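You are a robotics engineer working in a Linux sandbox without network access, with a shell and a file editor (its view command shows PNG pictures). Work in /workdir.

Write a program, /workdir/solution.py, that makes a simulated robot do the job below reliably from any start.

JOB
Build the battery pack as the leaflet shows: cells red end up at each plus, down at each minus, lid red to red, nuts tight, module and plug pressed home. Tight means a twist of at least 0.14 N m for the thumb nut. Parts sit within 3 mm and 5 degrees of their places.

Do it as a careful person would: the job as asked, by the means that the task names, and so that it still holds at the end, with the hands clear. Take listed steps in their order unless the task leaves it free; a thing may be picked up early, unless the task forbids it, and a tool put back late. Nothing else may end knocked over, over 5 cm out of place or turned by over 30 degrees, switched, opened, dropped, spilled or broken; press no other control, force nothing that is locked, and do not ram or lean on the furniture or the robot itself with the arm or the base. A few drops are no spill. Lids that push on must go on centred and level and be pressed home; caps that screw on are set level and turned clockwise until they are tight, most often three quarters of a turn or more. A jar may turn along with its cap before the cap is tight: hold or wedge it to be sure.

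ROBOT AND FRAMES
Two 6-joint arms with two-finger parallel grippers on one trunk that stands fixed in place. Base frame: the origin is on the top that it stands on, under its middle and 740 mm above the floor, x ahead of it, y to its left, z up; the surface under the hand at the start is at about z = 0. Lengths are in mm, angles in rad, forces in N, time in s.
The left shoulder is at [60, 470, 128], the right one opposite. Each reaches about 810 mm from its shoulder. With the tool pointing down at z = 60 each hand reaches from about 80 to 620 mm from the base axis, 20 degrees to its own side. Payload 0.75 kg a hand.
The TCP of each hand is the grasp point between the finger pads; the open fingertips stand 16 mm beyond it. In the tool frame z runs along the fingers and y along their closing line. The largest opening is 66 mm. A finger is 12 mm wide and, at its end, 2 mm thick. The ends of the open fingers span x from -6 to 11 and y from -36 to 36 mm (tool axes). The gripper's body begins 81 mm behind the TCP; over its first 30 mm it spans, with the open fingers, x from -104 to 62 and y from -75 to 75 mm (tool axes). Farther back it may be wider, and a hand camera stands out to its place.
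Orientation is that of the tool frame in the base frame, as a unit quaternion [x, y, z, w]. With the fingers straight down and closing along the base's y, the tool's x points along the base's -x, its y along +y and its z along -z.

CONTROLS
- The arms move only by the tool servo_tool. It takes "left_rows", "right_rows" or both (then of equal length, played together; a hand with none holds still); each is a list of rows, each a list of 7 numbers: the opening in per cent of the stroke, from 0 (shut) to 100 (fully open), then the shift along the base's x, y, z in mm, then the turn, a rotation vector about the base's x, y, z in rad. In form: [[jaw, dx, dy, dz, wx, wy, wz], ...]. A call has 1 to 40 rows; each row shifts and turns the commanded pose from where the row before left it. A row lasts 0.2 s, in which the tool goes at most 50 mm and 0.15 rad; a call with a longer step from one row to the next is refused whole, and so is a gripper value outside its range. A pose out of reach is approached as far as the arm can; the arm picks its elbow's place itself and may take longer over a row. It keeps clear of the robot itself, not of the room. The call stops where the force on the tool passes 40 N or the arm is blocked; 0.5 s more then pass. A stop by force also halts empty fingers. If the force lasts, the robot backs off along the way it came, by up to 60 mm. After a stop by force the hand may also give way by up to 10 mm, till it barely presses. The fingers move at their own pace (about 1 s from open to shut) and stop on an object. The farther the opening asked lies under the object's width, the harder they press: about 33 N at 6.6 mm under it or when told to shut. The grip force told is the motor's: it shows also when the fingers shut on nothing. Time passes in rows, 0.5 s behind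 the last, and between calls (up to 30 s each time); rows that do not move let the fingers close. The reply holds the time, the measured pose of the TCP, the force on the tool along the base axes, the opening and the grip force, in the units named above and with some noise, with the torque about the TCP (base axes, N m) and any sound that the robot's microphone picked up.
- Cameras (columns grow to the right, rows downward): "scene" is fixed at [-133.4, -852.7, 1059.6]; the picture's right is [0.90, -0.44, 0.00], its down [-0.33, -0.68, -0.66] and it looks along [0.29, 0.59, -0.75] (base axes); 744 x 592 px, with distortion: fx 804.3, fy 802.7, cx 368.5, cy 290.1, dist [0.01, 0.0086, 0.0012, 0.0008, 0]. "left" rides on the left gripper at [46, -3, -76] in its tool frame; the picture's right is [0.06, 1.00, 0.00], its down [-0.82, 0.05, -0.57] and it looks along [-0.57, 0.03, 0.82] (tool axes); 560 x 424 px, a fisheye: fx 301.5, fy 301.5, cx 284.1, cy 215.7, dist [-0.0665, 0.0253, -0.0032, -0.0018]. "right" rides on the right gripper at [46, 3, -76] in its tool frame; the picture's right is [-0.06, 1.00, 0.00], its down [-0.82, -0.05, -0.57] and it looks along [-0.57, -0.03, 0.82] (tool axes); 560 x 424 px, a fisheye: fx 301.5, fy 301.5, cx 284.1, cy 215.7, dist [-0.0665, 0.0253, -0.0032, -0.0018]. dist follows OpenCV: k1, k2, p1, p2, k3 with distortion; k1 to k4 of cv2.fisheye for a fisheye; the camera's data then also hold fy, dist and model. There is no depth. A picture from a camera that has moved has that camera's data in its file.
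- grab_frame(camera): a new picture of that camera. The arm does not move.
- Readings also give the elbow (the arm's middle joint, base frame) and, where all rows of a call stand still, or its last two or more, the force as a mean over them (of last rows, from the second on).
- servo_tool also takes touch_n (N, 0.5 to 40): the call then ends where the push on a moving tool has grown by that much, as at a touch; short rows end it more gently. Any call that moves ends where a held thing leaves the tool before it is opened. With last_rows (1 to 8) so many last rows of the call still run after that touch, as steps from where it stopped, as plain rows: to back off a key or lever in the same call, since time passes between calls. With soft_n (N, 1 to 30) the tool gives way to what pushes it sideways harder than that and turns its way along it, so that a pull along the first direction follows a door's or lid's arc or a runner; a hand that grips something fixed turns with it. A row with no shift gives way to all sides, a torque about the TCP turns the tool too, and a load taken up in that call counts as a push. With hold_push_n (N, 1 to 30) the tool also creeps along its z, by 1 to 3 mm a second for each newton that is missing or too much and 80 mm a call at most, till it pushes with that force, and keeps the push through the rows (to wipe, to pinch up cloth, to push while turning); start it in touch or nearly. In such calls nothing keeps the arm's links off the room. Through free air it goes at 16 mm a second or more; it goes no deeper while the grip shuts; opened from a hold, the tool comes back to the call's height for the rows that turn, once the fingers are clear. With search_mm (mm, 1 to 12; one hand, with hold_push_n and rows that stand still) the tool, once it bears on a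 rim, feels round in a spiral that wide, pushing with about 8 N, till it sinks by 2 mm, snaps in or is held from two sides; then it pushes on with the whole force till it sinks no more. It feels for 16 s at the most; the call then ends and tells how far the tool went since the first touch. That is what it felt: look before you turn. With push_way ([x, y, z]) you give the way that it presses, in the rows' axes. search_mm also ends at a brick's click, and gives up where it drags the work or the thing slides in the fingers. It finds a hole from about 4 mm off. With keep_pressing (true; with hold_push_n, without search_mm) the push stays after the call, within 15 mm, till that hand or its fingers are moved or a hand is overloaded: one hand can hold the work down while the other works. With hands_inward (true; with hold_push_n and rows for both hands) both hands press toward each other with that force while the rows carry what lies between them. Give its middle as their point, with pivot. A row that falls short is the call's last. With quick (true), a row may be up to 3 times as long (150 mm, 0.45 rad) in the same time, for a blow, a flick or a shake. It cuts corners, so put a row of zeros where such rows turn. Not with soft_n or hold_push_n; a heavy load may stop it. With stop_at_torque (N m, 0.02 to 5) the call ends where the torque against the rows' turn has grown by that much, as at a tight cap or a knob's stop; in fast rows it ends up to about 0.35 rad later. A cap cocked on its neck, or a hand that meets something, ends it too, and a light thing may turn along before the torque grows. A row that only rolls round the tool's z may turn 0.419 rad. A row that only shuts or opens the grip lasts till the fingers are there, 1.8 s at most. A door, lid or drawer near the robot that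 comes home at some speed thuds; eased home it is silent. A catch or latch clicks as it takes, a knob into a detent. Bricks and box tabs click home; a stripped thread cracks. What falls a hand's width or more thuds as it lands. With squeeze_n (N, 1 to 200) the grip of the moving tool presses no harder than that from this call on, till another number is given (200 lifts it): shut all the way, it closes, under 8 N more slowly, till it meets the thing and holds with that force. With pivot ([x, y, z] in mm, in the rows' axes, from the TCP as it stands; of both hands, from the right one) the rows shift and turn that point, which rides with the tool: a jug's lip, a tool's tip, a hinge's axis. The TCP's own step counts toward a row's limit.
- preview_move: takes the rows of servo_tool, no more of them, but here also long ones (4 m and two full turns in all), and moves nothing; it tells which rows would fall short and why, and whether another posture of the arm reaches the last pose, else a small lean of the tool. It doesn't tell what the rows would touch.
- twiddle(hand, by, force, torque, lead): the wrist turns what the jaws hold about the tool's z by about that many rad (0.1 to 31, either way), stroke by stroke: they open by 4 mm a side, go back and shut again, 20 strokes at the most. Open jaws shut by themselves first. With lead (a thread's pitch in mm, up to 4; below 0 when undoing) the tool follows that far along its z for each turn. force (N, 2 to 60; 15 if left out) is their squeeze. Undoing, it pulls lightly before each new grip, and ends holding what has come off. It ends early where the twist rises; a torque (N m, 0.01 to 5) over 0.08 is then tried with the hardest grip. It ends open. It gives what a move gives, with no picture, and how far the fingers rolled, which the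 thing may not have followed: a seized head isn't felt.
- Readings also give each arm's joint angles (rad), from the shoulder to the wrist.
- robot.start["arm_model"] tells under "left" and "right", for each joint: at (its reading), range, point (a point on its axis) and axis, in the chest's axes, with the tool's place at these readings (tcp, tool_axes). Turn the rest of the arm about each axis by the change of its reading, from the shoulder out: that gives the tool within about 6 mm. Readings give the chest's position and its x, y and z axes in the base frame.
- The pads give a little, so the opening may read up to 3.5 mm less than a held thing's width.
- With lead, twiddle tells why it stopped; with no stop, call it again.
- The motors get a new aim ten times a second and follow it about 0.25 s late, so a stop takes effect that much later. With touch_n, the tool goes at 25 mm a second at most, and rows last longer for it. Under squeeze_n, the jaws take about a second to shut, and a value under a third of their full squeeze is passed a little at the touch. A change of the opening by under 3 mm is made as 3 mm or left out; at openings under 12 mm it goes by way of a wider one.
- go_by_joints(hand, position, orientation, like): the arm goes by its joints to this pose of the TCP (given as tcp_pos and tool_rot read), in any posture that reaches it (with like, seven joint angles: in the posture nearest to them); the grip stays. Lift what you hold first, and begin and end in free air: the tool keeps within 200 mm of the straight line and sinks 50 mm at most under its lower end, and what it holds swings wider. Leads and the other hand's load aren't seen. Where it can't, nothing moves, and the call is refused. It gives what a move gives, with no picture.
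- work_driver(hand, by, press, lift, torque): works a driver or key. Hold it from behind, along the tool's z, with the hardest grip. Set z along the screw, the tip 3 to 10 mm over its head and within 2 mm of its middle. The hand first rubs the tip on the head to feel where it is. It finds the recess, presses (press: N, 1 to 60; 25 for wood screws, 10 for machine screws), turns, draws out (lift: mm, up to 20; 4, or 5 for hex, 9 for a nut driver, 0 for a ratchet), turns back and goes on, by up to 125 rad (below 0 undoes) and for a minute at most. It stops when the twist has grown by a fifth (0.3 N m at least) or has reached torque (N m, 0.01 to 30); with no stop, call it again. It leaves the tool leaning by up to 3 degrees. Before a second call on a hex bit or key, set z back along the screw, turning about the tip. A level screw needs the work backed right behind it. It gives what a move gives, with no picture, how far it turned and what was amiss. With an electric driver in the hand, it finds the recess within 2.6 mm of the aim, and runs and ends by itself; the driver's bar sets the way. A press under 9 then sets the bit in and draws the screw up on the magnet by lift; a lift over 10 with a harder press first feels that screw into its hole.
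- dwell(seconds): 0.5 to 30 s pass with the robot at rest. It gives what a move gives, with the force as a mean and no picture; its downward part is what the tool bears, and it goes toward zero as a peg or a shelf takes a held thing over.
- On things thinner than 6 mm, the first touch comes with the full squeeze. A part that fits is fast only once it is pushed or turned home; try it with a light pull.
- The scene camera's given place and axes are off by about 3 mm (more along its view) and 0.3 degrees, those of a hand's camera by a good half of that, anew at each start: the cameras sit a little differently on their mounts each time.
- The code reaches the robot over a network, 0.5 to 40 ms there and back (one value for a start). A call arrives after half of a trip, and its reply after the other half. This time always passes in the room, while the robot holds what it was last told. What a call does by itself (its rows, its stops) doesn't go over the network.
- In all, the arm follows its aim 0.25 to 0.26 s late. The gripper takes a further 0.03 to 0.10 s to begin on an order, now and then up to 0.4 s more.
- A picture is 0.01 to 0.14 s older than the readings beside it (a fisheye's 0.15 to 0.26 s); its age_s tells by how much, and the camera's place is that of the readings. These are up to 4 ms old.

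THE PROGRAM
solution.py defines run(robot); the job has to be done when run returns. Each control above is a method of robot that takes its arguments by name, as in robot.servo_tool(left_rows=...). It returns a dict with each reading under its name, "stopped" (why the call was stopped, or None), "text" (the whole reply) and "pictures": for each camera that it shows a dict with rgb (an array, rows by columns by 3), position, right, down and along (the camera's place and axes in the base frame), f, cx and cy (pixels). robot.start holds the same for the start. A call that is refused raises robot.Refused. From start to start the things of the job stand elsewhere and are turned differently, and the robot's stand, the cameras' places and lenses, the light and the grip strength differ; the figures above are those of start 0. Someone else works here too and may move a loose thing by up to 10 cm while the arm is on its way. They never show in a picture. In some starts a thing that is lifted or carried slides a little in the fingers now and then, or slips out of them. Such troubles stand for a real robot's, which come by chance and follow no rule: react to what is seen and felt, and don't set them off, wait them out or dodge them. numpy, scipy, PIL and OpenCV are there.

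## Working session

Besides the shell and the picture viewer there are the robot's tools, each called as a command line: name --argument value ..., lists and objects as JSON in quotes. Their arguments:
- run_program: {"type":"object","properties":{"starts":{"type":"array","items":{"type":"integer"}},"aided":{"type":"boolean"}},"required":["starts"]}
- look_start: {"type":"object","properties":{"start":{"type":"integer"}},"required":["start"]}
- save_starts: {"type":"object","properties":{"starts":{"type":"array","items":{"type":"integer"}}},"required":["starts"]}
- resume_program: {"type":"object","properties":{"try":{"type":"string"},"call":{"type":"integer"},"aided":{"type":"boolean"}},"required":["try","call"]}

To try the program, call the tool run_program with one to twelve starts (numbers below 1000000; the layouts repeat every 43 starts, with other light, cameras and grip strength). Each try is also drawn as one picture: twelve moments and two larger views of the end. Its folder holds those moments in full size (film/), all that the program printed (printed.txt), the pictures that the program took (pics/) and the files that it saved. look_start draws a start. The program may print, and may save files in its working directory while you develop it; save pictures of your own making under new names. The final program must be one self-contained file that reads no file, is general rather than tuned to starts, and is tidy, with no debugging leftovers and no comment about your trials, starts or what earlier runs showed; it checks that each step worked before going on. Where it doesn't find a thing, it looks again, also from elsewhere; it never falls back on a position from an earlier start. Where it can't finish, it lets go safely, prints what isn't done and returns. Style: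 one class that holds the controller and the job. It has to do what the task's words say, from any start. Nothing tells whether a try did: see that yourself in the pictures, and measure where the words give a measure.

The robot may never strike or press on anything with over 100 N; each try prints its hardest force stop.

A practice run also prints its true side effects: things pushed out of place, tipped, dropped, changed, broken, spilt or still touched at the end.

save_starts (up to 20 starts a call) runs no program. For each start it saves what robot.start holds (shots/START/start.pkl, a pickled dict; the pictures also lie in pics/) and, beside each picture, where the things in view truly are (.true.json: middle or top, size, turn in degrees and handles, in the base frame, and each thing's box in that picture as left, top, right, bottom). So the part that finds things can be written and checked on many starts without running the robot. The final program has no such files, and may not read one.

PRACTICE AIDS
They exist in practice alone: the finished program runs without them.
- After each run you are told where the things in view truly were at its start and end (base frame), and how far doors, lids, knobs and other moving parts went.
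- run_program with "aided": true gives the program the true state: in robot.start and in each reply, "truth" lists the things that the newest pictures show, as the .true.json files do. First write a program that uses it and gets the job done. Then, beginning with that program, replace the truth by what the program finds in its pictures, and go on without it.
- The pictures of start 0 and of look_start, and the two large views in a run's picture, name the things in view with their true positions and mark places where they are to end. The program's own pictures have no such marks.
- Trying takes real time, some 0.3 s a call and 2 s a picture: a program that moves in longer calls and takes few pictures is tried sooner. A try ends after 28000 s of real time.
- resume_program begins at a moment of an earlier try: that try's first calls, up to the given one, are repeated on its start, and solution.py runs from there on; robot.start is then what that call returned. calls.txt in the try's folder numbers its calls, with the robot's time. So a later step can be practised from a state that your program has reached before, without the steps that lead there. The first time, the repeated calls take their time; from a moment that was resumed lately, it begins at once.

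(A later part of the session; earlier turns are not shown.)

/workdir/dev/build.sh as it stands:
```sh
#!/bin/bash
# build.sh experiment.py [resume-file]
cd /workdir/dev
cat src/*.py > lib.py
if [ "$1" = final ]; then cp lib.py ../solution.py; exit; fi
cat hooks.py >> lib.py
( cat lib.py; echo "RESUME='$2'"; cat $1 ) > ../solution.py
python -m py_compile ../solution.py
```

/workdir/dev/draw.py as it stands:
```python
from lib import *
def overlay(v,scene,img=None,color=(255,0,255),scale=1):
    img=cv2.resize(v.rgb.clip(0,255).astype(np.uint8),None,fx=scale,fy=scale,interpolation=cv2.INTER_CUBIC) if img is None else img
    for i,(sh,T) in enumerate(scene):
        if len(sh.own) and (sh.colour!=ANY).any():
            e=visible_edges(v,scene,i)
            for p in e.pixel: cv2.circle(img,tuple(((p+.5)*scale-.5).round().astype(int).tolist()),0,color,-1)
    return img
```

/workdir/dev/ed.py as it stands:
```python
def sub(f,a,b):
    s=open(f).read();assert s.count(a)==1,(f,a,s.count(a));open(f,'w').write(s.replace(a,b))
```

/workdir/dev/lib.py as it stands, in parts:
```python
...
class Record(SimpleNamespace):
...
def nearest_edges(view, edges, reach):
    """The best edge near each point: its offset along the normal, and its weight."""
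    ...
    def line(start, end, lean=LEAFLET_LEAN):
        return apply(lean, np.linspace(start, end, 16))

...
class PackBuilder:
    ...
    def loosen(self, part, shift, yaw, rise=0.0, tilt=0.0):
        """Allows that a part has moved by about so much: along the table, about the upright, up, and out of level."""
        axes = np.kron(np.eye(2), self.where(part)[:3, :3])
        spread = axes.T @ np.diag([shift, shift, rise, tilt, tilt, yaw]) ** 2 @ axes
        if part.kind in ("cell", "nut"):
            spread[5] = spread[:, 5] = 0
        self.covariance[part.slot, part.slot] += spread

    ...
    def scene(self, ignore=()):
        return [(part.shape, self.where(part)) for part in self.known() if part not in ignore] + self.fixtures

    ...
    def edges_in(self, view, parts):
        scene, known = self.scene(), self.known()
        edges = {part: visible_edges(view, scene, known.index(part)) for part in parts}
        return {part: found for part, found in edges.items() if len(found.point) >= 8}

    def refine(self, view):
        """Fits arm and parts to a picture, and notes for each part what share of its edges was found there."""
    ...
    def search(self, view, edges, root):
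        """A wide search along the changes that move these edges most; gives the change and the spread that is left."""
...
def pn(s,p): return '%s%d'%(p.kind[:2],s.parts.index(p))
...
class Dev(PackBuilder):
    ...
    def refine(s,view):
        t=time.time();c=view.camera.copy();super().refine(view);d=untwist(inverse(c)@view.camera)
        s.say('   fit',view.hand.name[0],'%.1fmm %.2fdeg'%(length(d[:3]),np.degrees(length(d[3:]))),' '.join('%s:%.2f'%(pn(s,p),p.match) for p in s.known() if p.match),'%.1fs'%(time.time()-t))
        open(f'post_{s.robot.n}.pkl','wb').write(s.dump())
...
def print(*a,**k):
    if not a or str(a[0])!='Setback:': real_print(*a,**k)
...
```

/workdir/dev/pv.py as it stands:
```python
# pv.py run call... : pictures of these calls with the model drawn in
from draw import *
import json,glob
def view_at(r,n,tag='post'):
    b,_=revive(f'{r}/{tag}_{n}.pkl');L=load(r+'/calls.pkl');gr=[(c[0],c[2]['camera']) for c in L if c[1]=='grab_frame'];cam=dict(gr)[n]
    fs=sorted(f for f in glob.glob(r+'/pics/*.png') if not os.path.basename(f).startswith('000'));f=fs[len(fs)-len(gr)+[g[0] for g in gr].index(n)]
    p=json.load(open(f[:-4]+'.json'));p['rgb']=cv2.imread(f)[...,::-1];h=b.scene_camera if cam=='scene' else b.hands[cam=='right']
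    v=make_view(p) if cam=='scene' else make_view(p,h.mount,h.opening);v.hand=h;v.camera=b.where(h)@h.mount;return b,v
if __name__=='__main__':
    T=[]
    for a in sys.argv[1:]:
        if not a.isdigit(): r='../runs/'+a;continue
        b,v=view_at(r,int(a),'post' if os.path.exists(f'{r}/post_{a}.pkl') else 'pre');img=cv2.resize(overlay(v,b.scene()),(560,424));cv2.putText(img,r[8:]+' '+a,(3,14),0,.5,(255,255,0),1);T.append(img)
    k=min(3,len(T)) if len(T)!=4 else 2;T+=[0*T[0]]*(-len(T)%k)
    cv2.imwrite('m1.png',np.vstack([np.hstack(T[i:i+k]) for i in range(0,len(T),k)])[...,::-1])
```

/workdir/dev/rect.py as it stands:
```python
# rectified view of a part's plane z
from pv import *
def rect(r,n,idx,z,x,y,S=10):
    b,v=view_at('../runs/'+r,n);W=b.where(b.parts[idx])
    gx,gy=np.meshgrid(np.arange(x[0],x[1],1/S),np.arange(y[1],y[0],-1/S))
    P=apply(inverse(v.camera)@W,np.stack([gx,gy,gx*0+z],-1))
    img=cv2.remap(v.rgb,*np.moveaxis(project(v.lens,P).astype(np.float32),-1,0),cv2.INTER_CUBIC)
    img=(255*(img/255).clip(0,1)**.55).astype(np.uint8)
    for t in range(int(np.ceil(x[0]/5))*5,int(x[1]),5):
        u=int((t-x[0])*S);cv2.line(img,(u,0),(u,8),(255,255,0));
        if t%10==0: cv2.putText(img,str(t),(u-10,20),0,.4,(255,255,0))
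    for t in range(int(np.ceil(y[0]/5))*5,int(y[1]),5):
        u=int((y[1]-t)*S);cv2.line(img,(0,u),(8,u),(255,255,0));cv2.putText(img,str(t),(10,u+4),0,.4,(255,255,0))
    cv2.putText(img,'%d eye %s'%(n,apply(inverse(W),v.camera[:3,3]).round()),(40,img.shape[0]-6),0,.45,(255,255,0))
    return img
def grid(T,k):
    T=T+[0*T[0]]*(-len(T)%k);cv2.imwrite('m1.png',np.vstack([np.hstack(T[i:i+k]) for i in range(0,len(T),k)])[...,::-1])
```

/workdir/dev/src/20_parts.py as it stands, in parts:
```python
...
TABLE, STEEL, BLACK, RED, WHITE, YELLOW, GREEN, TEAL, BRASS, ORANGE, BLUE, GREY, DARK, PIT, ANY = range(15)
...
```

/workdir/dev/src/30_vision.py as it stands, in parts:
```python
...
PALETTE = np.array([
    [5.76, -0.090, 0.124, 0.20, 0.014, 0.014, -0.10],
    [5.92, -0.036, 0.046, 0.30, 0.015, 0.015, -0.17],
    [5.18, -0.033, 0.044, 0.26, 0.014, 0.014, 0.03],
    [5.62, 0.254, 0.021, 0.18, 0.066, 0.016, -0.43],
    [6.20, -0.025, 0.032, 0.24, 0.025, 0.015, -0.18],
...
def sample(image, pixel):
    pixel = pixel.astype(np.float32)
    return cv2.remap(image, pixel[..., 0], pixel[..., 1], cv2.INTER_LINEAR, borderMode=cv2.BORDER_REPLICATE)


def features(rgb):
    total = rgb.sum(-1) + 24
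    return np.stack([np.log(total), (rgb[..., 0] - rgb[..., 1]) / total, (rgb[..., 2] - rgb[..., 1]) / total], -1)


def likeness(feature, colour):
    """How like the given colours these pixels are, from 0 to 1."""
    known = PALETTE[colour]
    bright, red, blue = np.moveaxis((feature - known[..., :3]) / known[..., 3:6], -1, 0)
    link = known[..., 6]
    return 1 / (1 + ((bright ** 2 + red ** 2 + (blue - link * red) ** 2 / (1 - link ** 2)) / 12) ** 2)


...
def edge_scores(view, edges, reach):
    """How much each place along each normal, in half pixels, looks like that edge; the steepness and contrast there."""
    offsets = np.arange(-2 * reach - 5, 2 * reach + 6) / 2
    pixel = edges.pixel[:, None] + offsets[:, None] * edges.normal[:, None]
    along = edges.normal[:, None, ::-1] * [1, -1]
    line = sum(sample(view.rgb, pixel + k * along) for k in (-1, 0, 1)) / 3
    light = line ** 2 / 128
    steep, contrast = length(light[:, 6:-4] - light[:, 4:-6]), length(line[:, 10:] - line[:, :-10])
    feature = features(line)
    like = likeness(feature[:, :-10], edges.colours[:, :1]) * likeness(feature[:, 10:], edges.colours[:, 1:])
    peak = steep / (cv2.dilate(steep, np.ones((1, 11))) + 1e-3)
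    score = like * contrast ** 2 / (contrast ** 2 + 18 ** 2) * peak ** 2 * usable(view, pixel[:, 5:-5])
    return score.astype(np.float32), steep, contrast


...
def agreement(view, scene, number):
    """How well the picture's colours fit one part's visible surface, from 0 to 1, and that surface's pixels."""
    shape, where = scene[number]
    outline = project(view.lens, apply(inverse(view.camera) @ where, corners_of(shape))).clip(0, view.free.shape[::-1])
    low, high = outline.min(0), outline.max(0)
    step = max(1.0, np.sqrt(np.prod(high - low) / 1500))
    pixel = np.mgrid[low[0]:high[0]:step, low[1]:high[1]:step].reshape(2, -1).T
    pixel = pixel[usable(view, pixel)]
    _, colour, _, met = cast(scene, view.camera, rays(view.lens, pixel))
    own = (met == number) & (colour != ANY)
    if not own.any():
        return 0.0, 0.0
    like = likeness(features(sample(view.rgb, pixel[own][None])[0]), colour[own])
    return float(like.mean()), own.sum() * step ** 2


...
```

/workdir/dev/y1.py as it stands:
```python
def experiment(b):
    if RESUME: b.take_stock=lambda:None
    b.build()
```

View /workdir/dev/m1.png

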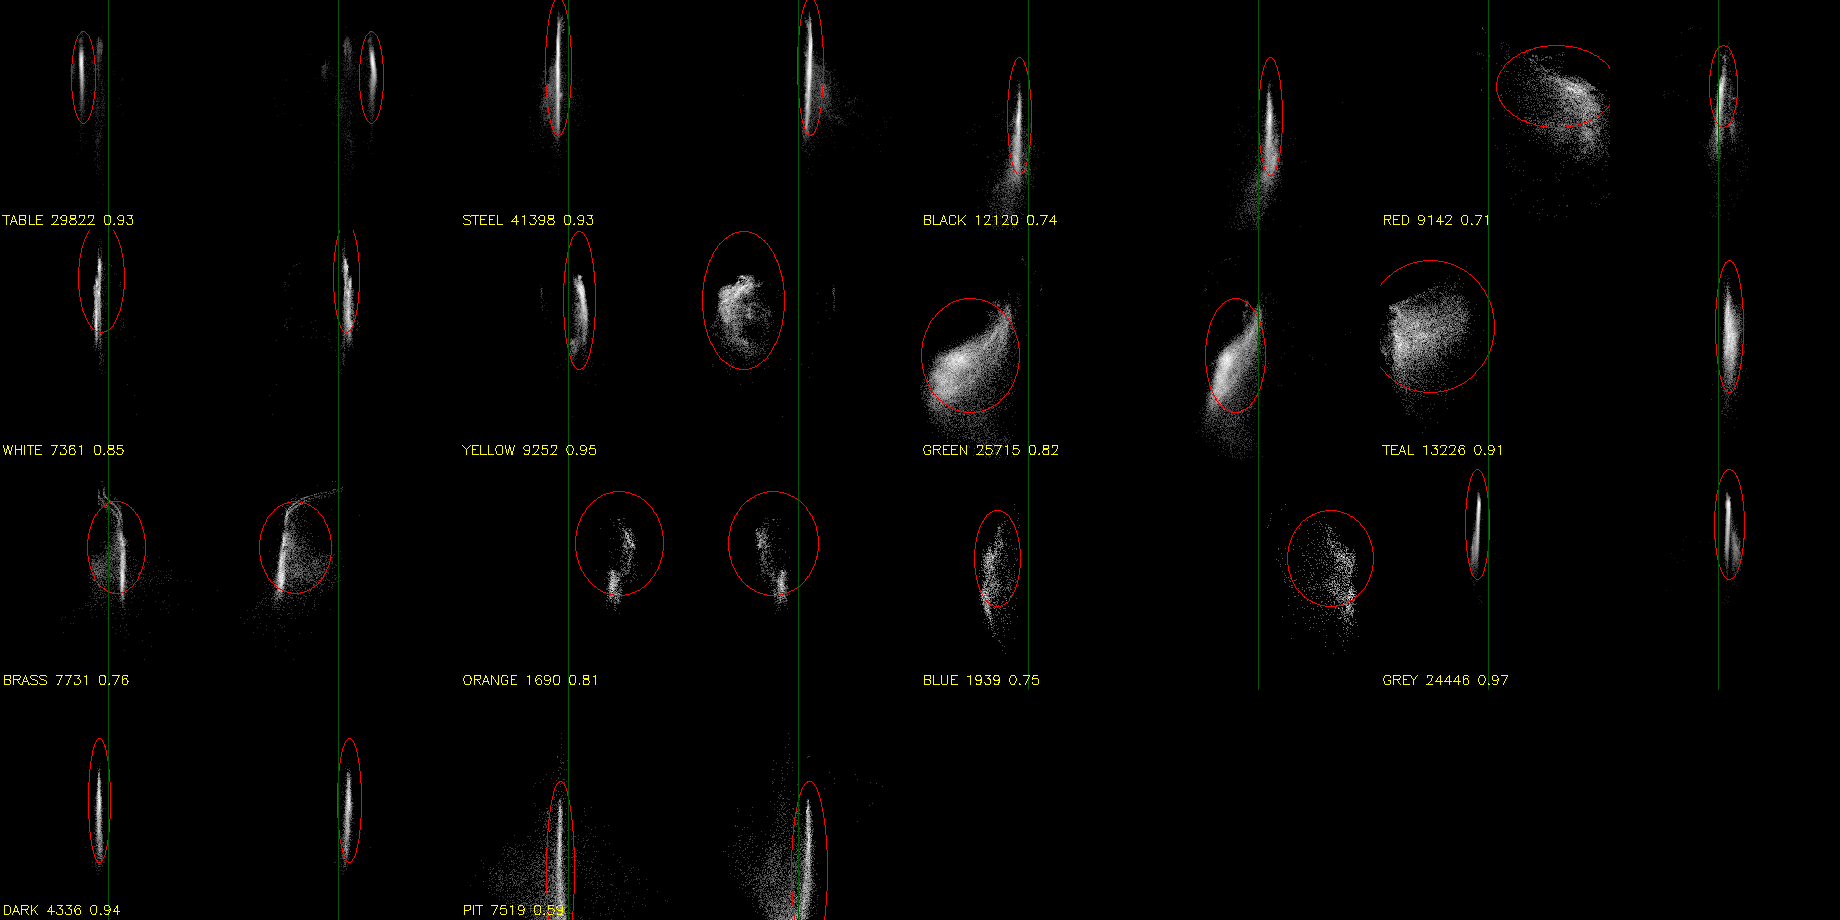

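```bash
cd /workdir/runs; cat > ../dev/nuts.py <<'E'
import re,sys
for r in sys.argv[1:]:
    tot=0;line=''
    for l in open(f'/workdir/runs/{r}/log.txt'):
        if 'checkpoint' in l and line: print(r[8:],'%.1f'%tot,line[-330:]);tot=0;line=''
        m=re.search(r'roll ([\d.]+) T ([-\d.]+).*w [\d.]+ (.*)',l)
        if m:
            tot+=float(m[1]);y=[int(b) for a,b in eval(m[3])]
            line+=' %d'%round(100*float(m[2]))+(str(y).replace(' ','') if float(m[2])>.125 else '')
        if 'set_jaw' in l and line: line+=' |'
E
python ../dev/nuts.py 026_start4 026_start21 026_start7
```

```text
t4 39.7  10 | 8 | 7 | 7 | 8 | 7 | 7 | 5 8 9 4 3 4 5 6 7 7 8 7 10 7 9 7 9 7 5 7 7 11 5 11 7 | 9 6 8 4 6 4 8 10 12 8 9 9 11 19[-120] 17[-131] | 11 17[-134] 22[-138] 10 | 23[-138] 16[-139]
t4 40.7  8 | 7 | 1 | 7 | 4 | 4 | 4 7 9 5 9 4 7 9 10 3 6 8 5 3 4 3 4 6 3 6 7 5 2 5 6 | 7 5 7 1 8 6 9 2 1 7 7 10 11 12 10 14[96,-138] 17[85,-138] 17[75,-138] | 9 8 0 28[67,-139] 15[60,-139] | 15[60,-139] -4 19[60,-139] 35[50,-139]
t21 39.7  6 | 6 | 7 | 8 | 5 | 4 | 6 9 9 5 5 4 4 6 7 4 11 8 5 7 8 3 7 4 7 3 5 8 6 5 10 7 | 6 5 8 6 8 7 7 8 7 8 6 6 14[106] 17[97] 12 | 19[85] 31[78] | 8 33[77] 16[76]
t21 39.8  7 | 9 | 5 | 6 | 10 | 6 | 7 4 6 7 7 4 6 5 6 3 3 6 6 7 2 -1 5 10 4 7 4 6 8 8 6 3 | 7 2 7 7 11 7 9 5 10 4 9 9 10 14[75,-29] 21[75,-38] 13[75,-39] | 13[75,-41] 17[75,-42] 25[75,-51] | 13[75,-51] 26[75,-53] 28[75,-57]
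t7 39.8  7 | 4 | 4 | 4 | 5 | 7 | 6 9 8 2 5 1 6 7 5 5 3 4 10 8 8 7 11 8 9 7 7 10 6 0 5 | 7 8 11 7 8 5 8 6 7 8 6 5 9 12 11 11 13[-100] 21[-110] 17[-116] | 13[-116] 24[-118] 15[-119] | 24[-120] 13[-121]
```

```bash
cd /workdir/dev; export OMP_NUM_THREADS=1; python - <<'E'
from ed import sub
# tolerant tracking
sub('src/30_vision.py','''def likeness(feature, colour):
    """How like the given colours these pixels are, from 0 to 1."""
    known = PALETTE[colour]
    bright, red, blue = np.moveaxis((feature - known[..., :3]) / known[..., 3:6], -1, 0)
    link = known[..., 6]
    return 1 / (1 + ((bright ** 2 + red ** 2 + (blue - link * red) ** 2 / (1 - link ** 2)) / 12) ** 2)
''','''def likeness(feature, colour, shade=1.0):
    """How like the given colours these pixels are, from 0 to 1; shade widens what is allowed in brightness."""
    known = PALETTE[colour]
    bright, red, blue = np.moveaxis((feature - known[..., :3]) / known[..., 3:6], -1, 0)
    link = known[..., 6]
    return 1 / (1 + (((bright / shade) ** 2 + red ** 2 + (blue - link * red) ** 2 / (1 - link ** 2)) / 12) ** 2)


def loose_likeness(feature, colour):
    """Likeness that allows for the hand's shadow and for glare."""
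    glare = 0.7 * (feature[..., 0] > 6.3) * np.isin(colour, (BRASS, GREEN, BLUE))
    return np.maximum(likeness(feature, colour, 1.7), glare)
''')
sub('src/30_vision.py',"like = likeness(feature[:, :-10], edges.colours[:, :1]) * likeness(feature[:, 10:], edges.colours[:, 1:])","like = loose_likeness(feature[:, :-10], edges.colours[:, :1])\n    like *= loose_likeness(feature[:, 10:], edges.colours[:, 1:])")
sub('src/30_vision.py',"like = likeness(features(sample(view.rgb, pixel[own][None])[0]), colour[own])","like = loose_likeness(features(sample(view.rgb, pixel[own][None])[0]), colour[own])")
E
./build.sh y1.py; cat > refit.py <<'E'
# refit.py run calls : redo the fit of these pictures with the present code
from pv import *
class Q:
    truth=None
    def say(s,*a): print(*a)
def refit(r,n):
    b,v=view_at('../runs/'+r,n,'pre');b.robot=Q()
    for p in b.known(): b.loosen(p,.05,.0005)
    PackBuilder.refine(b,v);return b,v
if __name__=='__main__':
  for a in sys.argv[1:]:
    if not a.isdigit(): r=a;continue
    b,v=refit(r,int(a));print(a,' '.join('%s:%.2f/%.2f'%(pn(b,p),p.match,agreement(v,b.scene(),b.known().index(p))[0]) for p in b.known() if p.match))
E
python refit.py 026_start0 276 285 294 302 308 026_start4 639 645 652 654 665 026_start21 594 604 029_start7 47 49 52
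```

```text
276 cr0:0.28/0.72 nu10:0.82/0.78 nu11:0.82/0.79 pl13:0.46/0.86
285 cr0:0.65/0.96 st1:0.98/0.99 sp8:0.98/0.17 li9:0.73/0.84 nu10:0.80/0.76 nu11:0.76/0.74
294 cr0:0.96/0.95 st1:1.00/0.99 li9:0.62/0.82 nu10:0.83/0.78 nu11:0.44/0.71
302 cr0:0.56/0.87 st1:0.74/0.97 sp8:0.82/0.80 li9:0.59/0.73 nu10:0.94/0.79 nu11:0.49/0.78
308 cr0:0.58/0.90 st1:0.82/0.97 sp8:0.97/0.83 li9:0.56/0.79 nu10:0.76/0.80 nu11:0.23/0.74
639 cr0:0.95/0.90 li9:0.67/0.86 nu10:0.73/0.76 nu11:0.64/0.89 mo12:0.63/0.87
645 cr0:0.99/0.94 li9:0.69/0.88 nu10:0.77/0.73 nu11:0.68/0.88 mo12:0.68/0.86
652 cr0:0.94/0.88 li9:0.78/0.84 nu10:0.78/0.72 nu11:0.53/0.87 mo12:0.53/0.83
654 cr0:0.99/0.94 li9:0.64/0.81 nu10:0.77/0.70 nu11:0.50/0.87 mo12:0.49/0.83
665 cr0:0.98/0.95 li9:0.64/0.80 nu10:0.80/0.75 nu11:0.48/0.87 mo12:0.46/0.83
594 cr0:0.31/0.47 st1:0.78/0.95 mo12:0.88/0.94
604 cr0:0.81/0.91 li9:0.57/0.84 nu10:0.86/0.91 nu11:0.75/0.69 mo12:0.73/0.84Traceback (most recent call last):
  File "/workdir/dev/refit.py", line 13, in <module>
    b,v=refit(r,int(a));print(a,' '.join('%s:%.2f/%.2f'%(pn(b,p),p.match,agreement(v,b.scene(),b.known().index(p))[0]) for p in b.known() if p.match))
        ~~~~~^^^^^^^^^^
  File "/workdir/dev/refit.py", line 7, in refit
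    b,v=view_at('../runs/'+r,n,'pre');b.robot=Q()
        ~~~~~~~^^^^^^^^^^^^^^^^^^^^^^
  File "/workdir/dev/pv.py", line 5, in view_at
    b,_=revive(f'{r}/{tag}_{n}.pkl');L=load(r+'/calls.pkl');gr=[(c[0],c[2]['camera']) for c in L if c[1]=='grab_frame'];cam=dict(gr)[n]
        ~~~~~~^^^^^^^^^^^^^^^^^^^^^^
  File "/workdir/dev/lib.py", line 1811, in revive
    b=Dev.__new__(Dev);d,n=load(f);b.__dict__.update(d)
                           ~~~~^^^
  File "/workdir/dev/lib.py", line 1809, in load
    def load(f): return Loader(open(f,'rb')).load()
                               ~~~~^^^^^^^^
FileNotFoundError: [Errno 2] No such file or directory: '../runs/029_start7/pre_47.pkl'
```

```bash
cd /workdir/dev; export OMP_NUM_THREADS=1; cat > edg.py <<'E'
# edg.py run calls: matched (green) and unmatched (red) edge points after a refit
from refit import *
from rect import grid
T=[];Zm=float(os.environ.get('Z',3))
for a in sys.argv[1:]:
    if not a.isdigit(): r=a;continue
    b,v=refit(r,int(a));img=cv2.resize((255*(v.rgb/255).clip(0,1)**.7).astype(np.uint8),None,fx=Zm,fy=Zm,interpolation=cv2.INTER_CUBIC)
    for p,e in b.edges_in(v,b.known()).items():
        o,w=nearest_edges(v,e,2)
        for q,oo,ww in zip(e.pixel,o,w): cv2.circle(img,tuple(((q+.5)*Zm-.5).round().astype(int).tolist()),1,(0,255,0) if abs(oo)<1 and ww>.1 else (255,160,0) if ww>.1 else (255,0,0),-1)
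    img=cv2.getRectSubPix(img,(500,500),(284*Zm,float(os.environ.get('CY',165))*Zm));cv2.putText(img,a+' '+' '.join('%s:%.2f'%(pn(b,p),p.match) for p in b.known() if p.match),(3,14),0,.45,(255,255,0),1);T.append(img)
grid(T,3)
E
Z=2.6 python edg.py 026_start0 294 308 026_start4 639 654 029_start7 50 027_start21 18
```

```text
(no output)
```

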